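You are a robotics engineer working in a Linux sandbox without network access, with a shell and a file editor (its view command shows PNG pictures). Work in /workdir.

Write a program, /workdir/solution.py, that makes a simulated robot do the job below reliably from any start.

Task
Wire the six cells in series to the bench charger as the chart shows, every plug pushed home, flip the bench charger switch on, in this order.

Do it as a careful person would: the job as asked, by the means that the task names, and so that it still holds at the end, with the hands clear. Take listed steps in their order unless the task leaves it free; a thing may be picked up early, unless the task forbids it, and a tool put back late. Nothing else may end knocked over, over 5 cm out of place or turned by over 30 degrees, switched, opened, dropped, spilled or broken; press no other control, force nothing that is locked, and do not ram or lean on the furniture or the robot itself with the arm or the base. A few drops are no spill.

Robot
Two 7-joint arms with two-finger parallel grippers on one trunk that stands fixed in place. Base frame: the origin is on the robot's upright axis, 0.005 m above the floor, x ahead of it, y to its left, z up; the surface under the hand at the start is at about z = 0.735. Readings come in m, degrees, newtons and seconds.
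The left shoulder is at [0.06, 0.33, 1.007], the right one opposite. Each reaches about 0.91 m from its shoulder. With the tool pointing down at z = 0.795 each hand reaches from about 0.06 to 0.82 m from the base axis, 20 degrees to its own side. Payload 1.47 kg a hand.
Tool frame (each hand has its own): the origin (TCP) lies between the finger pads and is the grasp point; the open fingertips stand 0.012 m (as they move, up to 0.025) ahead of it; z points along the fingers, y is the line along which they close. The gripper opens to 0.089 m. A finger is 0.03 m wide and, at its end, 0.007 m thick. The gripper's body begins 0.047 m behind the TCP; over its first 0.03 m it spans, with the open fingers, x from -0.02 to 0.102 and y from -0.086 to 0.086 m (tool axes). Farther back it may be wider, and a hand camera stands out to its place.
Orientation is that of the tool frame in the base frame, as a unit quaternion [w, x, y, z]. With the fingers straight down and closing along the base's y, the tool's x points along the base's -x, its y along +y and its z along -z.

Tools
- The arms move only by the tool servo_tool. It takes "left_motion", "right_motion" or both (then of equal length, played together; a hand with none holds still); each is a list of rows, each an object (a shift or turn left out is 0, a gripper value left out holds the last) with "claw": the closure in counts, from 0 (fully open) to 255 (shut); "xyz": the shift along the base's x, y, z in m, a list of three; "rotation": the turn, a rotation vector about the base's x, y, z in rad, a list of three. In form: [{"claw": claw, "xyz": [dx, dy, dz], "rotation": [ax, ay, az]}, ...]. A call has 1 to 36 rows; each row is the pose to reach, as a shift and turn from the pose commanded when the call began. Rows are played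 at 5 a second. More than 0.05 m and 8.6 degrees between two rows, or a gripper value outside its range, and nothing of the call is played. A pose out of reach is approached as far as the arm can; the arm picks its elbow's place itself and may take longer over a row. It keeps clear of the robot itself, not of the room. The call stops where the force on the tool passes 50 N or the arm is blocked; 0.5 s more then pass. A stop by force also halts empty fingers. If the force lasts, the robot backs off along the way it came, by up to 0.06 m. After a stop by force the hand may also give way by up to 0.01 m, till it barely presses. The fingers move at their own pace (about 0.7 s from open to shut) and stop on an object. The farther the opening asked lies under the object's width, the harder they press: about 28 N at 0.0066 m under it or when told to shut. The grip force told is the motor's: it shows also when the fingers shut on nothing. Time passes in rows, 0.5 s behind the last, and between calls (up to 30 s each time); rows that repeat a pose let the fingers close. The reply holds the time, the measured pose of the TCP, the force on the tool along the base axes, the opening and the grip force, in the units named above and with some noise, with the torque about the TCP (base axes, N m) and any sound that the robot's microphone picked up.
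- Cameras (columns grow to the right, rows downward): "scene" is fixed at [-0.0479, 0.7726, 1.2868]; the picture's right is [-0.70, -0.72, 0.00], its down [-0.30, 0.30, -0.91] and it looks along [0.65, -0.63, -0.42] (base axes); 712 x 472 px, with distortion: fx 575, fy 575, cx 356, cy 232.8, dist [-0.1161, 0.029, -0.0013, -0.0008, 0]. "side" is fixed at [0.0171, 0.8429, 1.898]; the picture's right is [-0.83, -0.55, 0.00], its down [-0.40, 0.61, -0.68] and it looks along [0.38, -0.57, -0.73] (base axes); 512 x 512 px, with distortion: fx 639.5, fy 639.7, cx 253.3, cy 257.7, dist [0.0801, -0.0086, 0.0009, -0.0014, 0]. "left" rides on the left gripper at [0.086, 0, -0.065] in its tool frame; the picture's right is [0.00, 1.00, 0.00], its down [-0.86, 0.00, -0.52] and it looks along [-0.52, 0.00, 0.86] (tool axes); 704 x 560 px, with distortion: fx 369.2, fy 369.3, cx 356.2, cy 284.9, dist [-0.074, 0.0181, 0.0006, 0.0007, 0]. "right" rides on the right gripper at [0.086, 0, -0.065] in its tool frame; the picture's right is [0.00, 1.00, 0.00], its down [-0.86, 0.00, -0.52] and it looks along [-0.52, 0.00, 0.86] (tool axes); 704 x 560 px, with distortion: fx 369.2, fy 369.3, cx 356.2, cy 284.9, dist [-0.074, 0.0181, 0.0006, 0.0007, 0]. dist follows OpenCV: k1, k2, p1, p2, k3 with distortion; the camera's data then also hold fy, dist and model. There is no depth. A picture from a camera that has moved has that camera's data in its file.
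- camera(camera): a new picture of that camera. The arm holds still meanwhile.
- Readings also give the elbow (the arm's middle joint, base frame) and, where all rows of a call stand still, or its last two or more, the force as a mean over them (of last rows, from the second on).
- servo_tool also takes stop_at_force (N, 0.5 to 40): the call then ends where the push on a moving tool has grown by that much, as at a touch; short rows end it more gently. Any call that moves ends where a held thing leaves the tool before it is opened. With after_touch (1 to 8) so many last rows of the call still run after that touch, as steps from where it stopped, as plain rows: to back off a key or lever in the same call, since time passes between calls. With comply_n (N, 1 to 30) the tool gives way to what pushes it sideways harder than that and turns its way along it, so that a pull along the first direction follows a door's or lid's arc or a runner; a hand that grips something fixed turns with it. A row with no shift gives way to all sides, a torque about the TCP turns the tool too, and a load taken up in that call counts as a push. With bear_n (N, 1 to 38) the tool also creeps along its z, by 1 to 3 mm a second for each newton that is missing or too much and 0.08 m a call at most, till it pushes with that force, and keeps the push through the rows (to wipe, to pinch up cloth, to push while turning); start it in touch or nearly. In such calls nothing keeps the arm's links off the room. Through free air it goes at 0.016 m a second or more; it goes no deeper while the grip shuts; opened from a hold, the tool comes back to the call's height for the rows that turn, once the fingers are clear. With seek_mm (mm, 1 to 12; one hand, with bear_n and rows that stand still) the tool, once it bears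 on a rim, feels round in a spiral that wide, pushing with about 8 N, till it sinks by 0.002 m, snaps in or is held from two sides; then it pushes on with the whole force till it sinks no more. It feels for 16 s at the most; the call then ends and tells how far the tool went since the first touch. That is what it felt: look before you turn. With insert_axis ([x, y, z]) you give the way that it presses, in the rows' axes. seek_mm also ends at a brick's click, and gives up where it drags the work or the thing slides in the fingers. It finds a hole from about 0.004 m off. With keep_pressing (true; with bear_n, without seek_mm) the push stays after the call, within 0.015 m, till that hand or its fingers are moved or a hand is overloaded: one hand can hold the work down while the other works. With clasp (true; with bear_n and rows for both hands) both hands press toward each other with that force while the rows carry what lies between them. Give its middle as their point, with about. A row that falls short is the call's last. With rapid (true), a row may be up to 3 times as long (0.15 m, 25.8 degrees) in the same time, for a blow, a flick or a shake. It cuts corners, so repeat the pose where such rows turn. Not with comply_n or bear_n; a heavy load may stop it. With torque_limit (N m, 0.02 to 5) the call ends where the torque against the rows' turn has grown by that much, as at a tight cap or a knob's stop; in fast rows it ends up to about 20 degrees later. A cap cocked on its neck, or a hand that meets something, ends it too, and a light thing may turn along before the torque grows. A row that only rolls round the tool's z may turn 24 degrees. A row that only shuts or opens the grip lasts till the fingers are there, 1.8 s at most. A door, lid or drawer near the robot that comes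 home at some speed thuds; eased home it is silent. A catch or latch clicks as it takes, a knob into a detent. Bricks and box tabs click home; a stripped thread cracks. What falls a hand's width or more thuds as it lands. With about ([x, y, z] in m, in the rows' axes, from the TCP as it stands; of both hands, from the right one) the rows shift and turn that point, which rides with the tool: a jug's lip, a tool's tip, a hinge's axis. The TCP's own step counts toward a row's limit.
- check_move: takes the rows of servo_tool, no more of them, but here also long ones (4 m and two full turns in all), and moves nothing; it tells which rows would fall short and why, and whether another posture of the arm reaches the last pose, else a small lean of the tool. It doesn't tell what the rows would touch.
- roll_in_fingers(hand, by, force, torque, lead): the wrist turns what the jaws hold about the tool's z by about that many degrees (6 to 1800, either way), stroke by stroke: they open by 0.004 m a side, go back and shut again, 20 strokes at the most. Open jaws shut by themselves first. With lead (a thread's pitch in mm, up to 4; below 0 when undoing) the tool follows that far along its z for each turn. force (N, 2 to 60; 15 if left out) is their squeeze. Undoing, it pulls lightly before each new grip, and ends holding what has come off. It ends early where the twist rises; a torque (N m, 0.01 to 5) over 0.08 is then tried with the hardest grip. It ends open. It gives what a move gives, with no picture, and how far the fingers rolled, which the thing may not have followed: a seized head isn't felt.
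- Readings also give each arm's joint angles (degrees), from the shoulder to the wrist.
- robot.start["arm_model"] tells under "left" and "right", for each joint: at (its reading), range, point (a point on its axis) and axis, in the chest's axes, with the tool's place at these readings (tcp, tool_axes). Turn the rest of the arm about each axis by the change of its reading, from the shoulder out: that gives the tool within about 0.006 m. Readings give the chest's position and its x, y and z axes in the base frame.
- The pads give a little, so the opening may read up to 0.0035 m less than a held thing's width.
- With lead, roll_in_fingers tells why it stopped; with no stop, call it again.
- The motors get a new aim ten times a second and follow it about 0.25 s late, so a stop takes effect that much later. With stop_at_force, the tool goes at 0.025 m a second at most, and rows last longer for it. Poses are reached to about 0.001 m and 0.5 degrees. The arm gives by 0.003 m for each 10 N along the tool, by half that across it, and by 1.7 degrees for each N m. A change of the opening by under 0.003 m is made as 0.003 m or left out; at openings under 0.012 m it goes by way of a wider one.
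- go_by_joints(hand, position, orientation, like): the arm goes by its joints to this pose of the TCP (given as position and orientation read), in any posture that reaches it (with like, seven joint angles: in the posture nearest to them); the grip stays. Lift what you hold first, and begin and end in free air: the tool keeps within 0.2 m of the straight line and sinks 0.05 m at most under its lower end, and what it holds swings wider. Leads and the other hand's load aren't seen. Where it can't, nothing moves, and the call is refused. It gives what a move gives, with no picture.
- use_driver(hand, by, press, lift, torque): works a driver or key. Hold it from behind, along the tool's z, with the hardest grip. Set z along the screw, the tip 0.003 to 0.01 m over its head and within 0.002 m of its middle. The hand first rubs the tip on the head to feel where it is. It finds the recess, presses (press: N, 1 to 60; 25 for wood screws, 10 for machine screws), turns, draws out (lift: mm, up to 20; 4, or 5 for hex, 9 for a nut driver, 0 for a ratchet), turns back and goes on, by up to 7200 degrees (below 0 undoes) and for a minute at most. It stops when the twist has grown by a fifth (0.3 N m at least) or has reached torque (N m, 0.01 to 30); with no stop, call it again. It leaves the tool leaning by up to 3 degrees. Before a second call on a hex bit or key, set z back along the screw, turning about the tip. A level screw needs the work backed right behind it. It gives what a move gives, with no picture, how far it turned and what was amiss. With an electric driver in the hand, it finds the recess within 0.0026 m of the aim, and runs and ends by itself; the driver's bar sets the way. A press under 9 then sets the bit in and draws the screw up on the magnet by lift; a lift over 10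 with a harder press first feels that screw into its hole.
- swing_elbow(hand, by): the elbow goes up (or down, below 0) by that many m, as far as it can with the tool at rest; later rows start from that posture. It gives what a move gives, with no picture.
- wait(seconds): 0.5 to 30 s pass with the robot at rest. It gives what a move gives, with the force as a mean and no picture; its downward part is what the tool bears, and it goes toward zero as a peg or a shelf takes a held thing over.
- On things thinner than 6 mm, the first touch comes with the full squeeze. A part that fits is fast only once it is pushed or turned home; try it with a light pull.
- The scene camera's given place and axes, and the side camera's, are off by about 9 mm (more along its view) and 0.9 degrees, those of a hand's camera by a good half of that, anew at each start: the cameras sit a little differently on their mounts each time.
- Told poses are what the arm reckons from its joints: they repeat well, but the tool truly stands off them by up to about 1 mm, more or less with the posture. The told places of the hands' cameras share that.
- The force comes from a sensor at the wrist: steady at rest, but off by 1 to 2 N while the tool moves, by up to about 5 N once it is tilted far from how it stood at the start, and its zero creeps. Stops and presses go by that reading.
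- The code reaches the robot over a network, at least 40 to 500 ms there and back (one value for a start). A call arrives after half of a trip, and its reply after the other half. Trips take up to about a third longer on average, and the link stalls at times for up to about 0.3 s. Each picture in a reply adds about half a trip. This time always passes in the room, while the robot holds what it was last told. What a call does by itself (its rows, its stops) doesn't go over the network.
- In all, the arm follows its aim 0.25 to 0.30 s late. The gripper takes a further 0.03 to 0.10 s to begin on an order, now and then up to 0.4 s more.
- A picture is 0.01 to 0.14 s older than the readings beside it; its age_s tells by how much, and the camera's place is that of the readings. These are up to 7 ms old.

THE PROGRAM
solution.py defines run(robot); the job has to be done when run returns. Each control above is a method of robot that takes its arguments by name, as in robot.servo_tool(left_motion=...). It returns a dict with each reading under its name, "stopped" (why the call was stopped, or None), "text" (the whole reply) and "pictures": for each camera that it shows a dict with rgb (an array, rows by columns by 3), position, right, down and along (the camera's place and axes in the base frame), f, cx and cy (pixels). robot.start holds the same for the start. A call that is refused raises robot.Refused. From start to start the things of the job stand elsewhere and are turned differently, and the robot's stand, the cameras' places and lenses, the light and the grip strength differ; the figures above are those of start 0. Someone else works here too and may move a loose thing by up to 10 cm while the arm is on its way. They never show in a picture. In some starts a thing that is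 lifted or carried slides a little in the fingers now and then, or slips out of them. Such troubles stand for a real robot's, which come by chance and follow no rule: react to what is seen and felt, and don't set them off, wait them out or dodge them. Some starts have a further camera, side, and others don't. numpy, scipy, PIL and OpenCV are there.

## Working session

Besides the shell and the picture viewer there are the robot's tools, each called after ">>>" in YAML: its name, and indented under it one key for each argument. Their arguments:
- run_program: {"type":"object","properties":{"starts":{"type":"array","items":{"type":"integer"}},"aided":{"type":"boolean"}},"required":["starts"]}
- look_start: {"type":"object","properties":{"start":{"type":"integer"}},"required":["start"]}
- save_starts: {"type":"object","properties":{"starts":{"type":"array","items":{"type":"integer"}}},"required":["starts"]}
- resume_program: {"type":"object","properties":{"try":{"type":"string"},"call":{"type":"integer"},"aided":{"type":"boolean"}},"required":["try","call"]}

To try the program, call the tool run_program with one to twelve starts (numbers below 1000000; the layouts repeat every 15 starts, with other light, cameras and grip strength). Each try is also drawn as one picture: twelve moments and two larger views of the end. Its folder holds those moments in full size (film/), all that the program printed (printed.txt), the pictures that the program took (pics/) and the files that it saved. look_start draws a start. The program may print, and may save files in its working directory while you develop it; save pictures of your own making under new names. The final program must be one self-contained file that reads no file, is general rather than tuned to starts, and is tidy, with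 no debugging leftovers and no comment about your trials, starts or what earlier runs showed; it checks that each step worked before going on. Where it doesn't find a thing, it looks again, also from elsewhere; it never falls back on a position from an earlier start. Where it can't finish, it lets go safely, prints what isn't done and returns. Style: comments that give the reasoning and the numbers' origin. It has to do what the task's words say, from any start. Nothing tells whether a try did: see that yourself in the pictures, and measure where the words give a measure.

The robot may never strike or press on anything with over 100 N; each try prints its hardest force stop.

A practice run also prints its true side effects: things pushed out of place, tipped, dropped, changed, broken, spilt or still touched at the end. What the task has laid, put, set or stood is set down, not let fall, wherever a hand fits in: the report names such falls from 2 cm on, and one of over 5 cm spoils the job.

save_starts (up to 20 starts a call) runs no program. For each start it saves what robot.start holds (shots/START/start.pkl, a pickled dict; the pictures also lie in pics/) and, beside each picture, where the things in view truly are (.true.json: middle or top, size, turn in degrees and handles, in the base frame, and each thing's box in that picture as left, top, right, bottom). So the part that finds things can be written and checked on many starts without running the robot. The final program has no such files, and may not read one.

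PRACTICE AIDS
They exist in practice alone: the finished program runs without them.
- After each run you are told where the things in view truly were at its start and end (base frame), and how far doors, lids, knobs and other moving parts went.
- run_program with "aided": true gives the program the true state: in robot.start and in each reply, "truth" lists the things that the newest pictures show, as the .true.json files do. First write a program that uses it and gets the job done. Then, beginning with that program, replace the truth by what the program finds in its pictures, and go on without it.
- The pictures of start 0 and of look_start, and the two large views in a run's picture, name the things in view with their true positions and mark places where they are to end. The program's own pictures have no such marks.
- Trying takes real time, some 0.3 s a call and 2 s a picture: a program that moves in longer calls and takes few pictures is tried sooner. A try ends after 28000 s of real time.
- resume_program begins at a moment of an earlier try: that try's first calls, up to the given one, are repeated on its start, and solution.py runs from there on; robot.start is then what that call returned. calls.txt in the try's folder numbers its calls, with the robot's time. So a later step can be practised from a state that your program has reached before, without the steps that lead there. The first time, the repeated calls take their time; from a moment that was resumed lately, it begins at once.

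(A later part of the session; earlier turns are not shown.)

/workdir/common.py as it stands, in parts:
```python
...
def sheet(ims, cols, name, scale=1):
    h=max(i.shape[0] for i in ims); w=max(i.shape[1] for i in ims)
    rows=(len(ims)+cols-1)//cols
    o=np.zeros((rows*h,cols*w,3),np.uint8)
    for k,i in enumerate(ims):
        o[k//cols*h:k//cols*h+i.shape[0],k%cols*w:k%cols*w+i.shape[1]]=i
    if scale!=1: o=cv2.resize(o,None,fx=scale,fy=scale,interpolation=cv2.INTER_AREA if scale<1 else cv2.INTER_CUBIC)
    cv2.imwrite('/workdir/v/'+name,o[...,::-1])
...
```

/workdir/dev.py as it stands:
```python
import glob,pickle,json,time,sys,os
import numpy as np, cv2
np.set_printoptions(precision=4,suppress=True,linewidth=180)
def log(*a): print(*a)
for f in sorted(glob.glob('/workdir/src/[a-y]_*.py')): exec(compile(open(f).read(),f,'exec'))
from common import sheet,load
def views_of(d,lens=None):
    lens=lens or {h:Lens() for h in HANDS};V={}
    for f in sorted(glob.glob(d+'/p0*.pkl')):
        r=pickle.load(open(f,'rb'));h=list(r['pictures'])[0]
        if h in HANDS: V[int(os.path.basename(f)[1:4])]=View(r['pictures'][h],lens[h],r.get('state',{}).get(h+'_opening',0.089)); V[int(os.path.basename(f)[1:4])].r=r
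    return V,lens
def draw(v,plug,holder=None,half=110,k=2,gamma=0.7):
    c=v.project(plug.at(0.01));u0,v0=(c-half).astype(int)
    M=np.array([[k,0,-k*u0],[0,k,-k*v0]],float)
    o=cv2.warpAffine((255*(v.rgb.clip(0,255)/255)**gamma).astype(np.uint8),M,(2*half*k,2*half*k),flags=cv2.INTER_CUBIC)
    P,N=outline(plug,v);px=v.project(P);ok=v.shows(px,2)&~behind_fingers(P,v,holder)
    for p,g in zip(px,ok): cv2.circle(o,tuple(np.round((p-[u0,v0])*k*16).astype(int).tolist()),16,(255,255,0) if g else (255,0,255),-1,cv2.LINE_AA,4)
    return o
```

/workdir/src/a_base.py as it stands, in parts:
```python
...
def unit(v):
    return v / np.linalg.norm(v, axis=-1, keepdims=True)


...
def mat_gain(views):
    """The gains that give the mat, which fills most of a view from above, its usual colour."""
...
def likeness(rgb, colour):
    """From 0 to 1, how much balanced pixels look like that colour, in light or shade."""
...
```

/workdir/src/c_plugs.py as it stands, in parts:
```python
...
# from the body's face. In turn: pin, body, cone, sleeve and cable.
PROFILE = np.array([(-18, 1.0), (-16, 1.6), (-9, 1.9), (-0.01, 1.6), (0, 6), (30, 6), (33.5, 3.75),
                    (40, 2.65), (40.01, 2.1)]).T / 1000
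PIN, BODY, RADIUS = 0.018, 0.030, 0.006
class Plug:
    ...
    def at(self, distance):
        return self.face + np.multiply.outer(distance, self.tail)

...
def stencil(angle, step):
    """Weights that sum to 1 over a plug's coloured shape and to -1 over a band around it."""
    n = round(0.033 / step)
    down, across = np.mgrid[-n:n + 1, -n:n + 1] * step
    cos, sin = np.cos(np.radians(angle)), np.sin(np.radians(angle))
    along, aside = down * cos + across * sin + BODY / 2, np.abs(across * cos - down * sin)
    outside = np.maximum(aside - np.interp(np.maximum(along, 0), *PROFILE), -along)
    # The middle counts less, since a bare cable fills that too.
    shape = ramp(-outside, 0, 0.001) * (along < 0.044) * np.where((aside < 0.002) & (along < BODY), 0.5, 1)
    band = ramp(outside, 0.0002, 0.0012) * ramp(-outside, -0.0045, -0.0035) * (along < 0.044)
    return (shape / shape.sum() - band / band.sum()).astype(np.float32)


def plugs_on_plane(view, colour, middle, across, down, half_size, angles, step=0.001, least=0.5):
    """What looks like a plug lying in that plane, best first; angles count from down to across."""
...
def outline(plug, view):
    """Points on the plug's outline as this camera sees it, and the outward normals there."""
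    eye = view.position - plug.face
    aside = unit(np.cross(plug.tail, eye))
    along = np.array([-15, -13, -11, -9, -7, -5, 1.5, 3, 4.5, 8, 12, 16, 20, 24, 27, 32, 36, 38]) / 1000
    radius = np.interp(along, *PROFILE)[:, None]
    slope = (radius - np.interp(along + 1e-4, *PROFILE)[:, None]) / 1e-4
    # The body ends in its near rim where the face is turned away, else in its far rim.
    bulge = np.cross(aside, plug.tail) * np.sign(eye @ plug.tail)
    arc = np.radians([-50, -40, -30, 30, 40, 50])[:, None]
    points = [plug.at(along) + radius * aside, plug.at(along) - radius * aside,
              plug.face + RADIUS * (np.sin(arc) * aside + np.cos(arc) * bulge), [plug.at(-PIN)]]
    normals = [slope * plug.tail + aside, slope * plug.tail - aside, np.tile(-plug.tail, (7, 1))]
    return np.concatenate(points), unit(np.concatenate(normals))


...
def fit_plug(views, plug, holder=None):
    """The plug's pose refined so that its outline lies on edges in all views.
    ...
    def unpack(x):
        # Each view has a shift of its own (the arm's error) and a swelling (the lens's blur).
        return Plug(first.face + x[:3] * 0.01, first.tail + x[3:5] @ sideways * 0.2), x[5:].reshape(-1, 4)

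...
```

View /workdir/v/a.png

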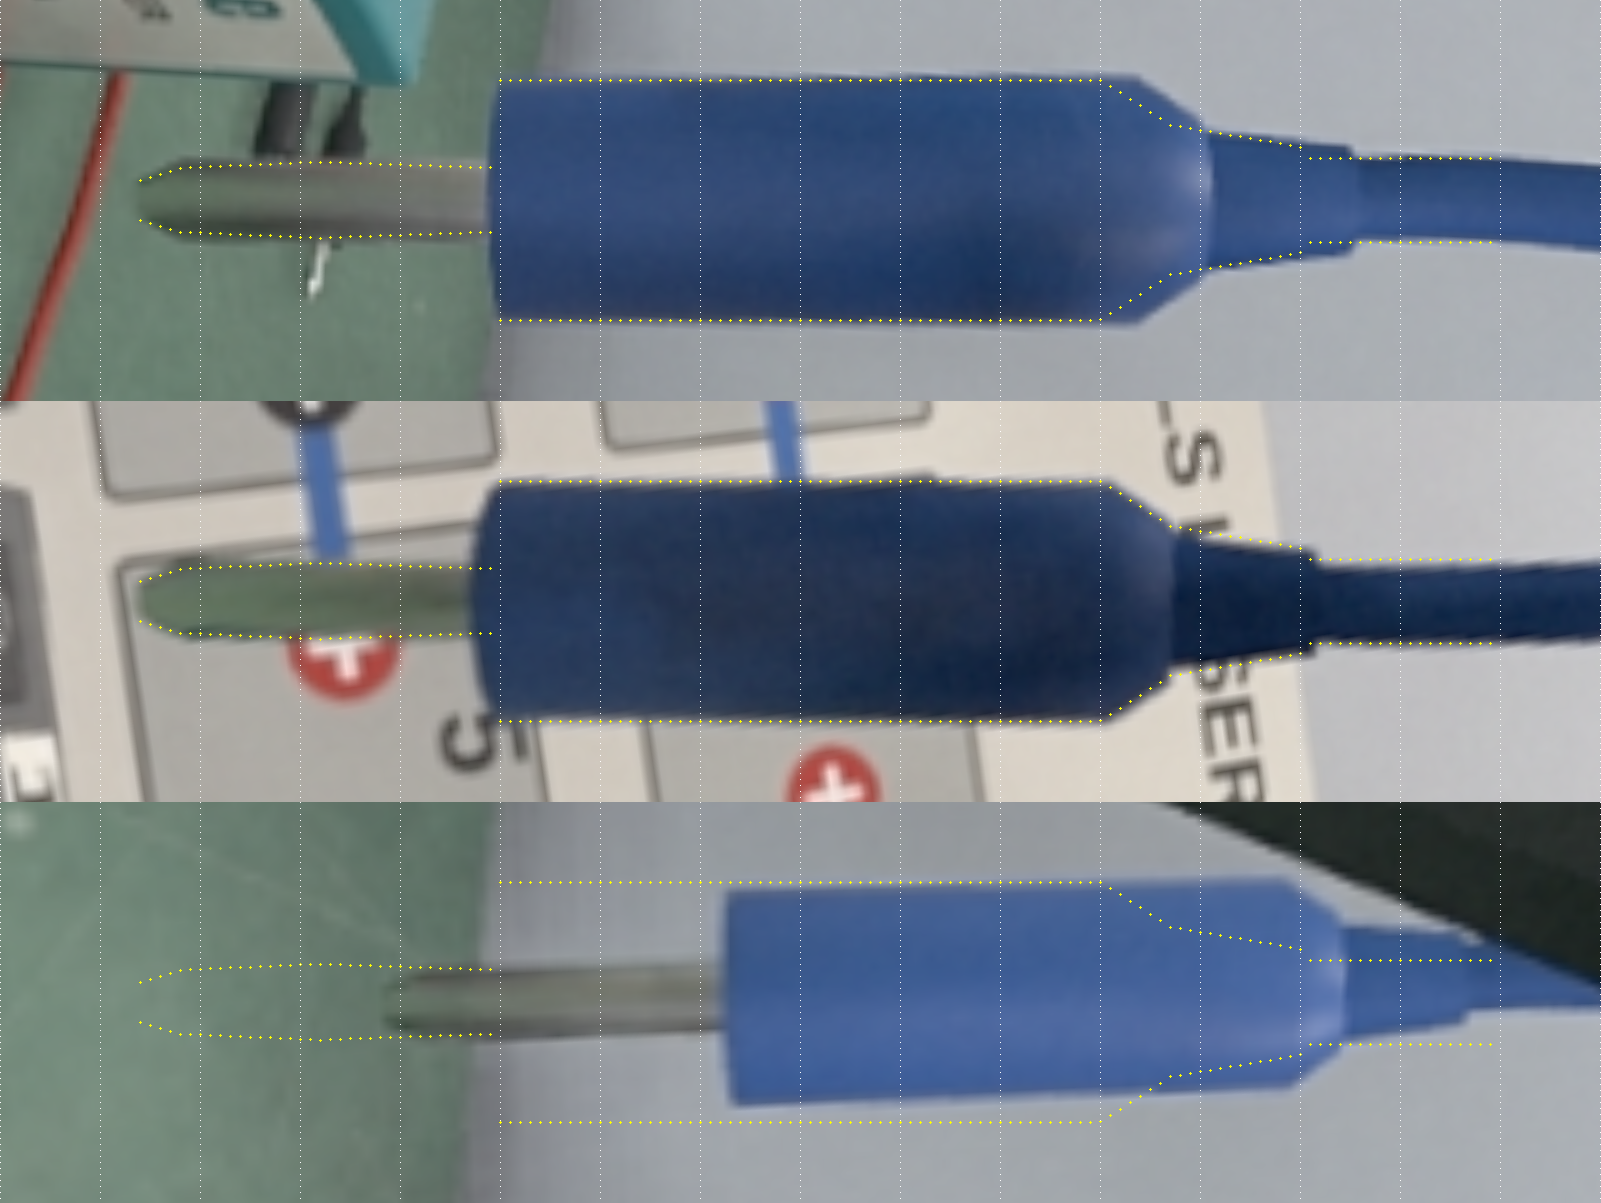

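```bash
cd /workdir && python - <<'E'
s=open('src/c_plugs.py').read()
s=s.replace('''[(-18, 1.0), (-16, 1.6), (-9, 1.9), (-0.01, 1.6), (0, 6), (30, 6), (33.5, 3.75),
                    (40, 2.65), (40.01, 2.1)]''','''[(-18, 0.7), (-15.5, 1.9), (-0.01, 1.9), (0, 6), (30, 6), (33.5, 3.6),
                    (40, 2.6), (40.01, 2.1)]''')
s=s.replace('''    return (shape / shape.sum() - band / band.sum()).astype(np.float32)
''','''    # The face and the shoulders count more, since only they fix the place along the axis.
    ends = 1 + 2 * (np.abs(along) < 0.004) + (np.abs(along - 0.032) < 0.007)
    return (ends * (shape / (ends * shape).sum() - band / (ends * band).sum())).astype(np.float32)
''')
s=s.replace("8, 12, 16, 20, 24, 27, 32, 36, 38]","8, 13, 18, 23, 27, 31, 31.7, 32.4, 36, 38]")
s=s.replace("[plug.at(-PIN)]]","[plug.at(-PIN)] * 3]").replace("(7, 1))]","(9, 1))]")
s=s.replace("first.face + x[:3] * 0.01","first.face + x[:3] * 0.02")
open('src/c_plugs.py','w').write(s)
E
cat > t7.py <<'E'
from dev import *
V,L=views_of('runs/005_start0')
L['right'].told_place=np.array([.0869,.0002,-.0645]);L['left'].told_place=np.array([.0867,.0011,-.0652])
L['right'].error=np.array([-0.0056,  0.006 , -0.0004,  0.0019,  0.0033, -0.0041]);L['left'].error=np.array([-0.0034,  0.0052, -0.0099, -0.0107,  0.0014,  0.0039])
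L['right'].gain=mat_gain([V[14]]);L['left'].gain=mat_gain([V[13]]);print(L['right'].gain,L['left'].gain)
I=[]
for k in (1,3,4,10,12):
    v=V[k];tr=sorted([np.array(t['centre']) for t in v.r['truth'] if t['centre'][2]>0.8 and 'plug' in t['name']],key=lambda c:c[2])[0]
    a=unit(np.cross(tr-v.position,Z));print(k,np.linalg.norm(tr-v.position))
    for f in (0.8,0.9,0.95,1,1.05,1.1,1.2,1.3):
        P=plugs_on_plane(v,'blue',v.position+(tr-v.position)*f,a,Z,(0.06,0.06),range(-36,37,6),least=0.3)
        q=fit_plug([v],P[0]);print('  ',f,'%.2f'%P[0].score,((P[0].at(0.011)-tr)*1000).round(),((q.at(0.011)-tr)*1000).round(1),q.tail,'%.2f'%q.score)
    I.append(np.dstack([(likeness(v.rgb,'blue')*255).astype(np.uint8)]*3))
sheet(I,3,'a.png',0.6)
E
python t7.py
```

```text
[1.0115 1.1132 1.0674] [0.9778 1.0536 0.9896]
1 0.18359421971964396
   0.8 0.59 [-36.  -3.   8.] [-33.9  -1.9   7.2] [ 0.087  -0.1008  0.9911] 0.43
   0.9 0.74 [-18.  -1.   3.] [-11.9   0.    1.5] [-0.037  -0.1373  0.9898] 0.89
   0.95 0.82 [-9. -0.  1.] [-11.8   0.    1.5] [-0.0362 -0.1372  0.9899] 0.89
   1 0.86 [-0.  0.  0.] [-3.6  0.6  0.9] [-0.1095 -0.1401  0.9841] 0.98
   1.05 0.87 [ 9.  1. -3.] [-3.5  0.6  0.9] [-0.1079 -0.14    0.9843] 0.98
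   1.1 0.85 [18.  2. -5.] [2.7 1.  0.1] [ 0.014  -0.1332  0.991 ] 0.98
   1.2 0.79 [ 36.   4. -10.] [2.8 1.  0.1] [ 0.0146 -0.1332  0.991 ] 0.98
   1.3 0.73 [ 53.   6. -15.] [2.8 1.  0.1] [ 0.0142 -0.1333  0.991 ] 0.98
3 0.15306145721497674
   0.8 0.56 [-30.  -2.   5.] [-38.3  -1.5   6.4] [ 0.0508 -0.1044  0.9932] 0.45
   0.9 0.72 [-15.  -1.   3.] [-0.1  0.8  0.5] [-0.0167 -0.1334  0.9909] 0.98
   0.95 0.80 [-8. -0.  1.] [-0.1  0.8  0.5] [-0.0171 -0.1332  0.9909] 0.98
   1 0.87 [-0.  0.  0.] [-0.   0.8  0.5] [-0.0164 -0.1333  0.9909] 0.98
   1.05 0.88 [ 8.  1. -1.] [-0.   0.8  0.5] [-0.0162 -0.1333  0.9909] 0.98
   1.1 0.86 [15.  1. -3.] [0.  0.8 0.5] [-0.016  -0.1333  0.9909] 0.98
   1.2 0.81 [30.  3. -5.] [0.  0.8 0.5] [-0.0162 -0.1331  0.991 ] 0.98
   1.3 0.75 [45.  5. -8.] [37.5  2.7 -6.6] [ 0.0992 -0.1731  0.9799] 0.66
4 0.12420395619228222
   0.8 0.58 [-25.   2.  -2.] [-21.5   1.5  -1.3] [-0.0458 -0.206   0.9775] 0.51
   0.9 0.73 [-12.  -0.   2.] [-8.6  0.3  1.8] [ 0.303  -0.118   0.9457] 0.77
   0.95 0.82 [-6.  0.  1.] [-1.1  0.7  0.8] [ 0.06   -0.1321  0.9894] 0.96
   1 0.89 [-0.  0.  0.] [-1.1  0.7  0.8] [ 0.0601 -0.1321  0.9894] 0.96
   1.05 0.91 [ 6.  1. -1.] [0.7 0.8 0.7] [-0.0197 -0.1358  0.9905] 0.98
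   1.1 0.89 [12.  1. -3.] [0.7 0.8 0.7] [-0.0194 -0.1358  0.9905] 0.98
   1.2 0.82 [25.  3. -5.] [ 4.2  1.  -0.2] [ 0.0147 -0.1333  0.991 ] 0.85
   1.3 0.74 [37.  4. -8.] [ 3.7  1.  -0.4] [ 0.1183 -0.131   0.9843] 0.79
10 0.1816960140062594
   0.8 0.43 [ -0.  36. -10.] [ 1.6 37.  -8.8] [-0.0358 -0.1619  0.9862] 0.30
   0.9 0.52 [ -0.  18. -11.] [  1.    7.6 -14.7] [-0.089  -0.2417  0.9663] 0.32
   0.95 0.55 [ -0.   9. -11.] [  0.9 -12.3 -15.8] [-0.09   -0.1376  0.9864] 0.34
   1 0.59 [1. 0. 0.] [ 0.3 -0.5  0.6] [ 0.1153 -0.1317  0.9846] 1.00
   1.05 0.63 [-0. -9. -1.] [ 0.3 -0.8  0.6] [ 0.1151 -0.1287  0.985 ] 1.00
   1.1 0.67 [  0. -18.  -3.] [ 0.3 -0.7  0.6] [ 0.1152 -0.1296  0.9849] 1.00
   1.2 0.75 [  0. -36.  -7.] [ 0.4 -5.1  0.2] [0.1136 0.0091 0.9935] 0.92
   1.3 0.77 [  1. -54. -10.] [  0.6 -20.9  -2.5] [0.1109 0.0912 0.9896] 0.84
12 0.10872289141325701
   0.8 0.64 [-8. 20.  6.] [-6.4 18.1  6.6] [-0.0114 -0.0676  0.9976] 0.32
   0.9 0.79 [-4. 10.  3.] [0.3 0.8 0.8] [ 0.1263 -0.1163  0.9851] 1.00
   0.95 0.86 [-2.  5.  1.] [-2.   5.9  1.9] [ 0.1935 -0.2664  0.9442] 0.87
   1 0.92 [1. 0. 0.] [0.3 0.8 0.8] [ 0.1263 -0.1164  0.9851] 1.00
   1.05 0.93 [ 3. -5. -1.] [ 1.1 -0.8  0.6] [ 0.098  -0.0535  0.9937] 0.91
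   1.1 0.91 [  5. -10.  -3.] [0.3 0.8 0.8] [ 0.1262 -0.1161  0.9852] 1.00
   1.2 0.84 [  9. -19.  -6.] [ 1.1 -0.8  0.6] [ 0.0974 -0.0522  0.9939] 0.91
   1.3 0.75 [ 13. -29. -10.] [ 13.2 -29.3  -8. ] [0.0682 0.3984 0.9147] 0.40
```

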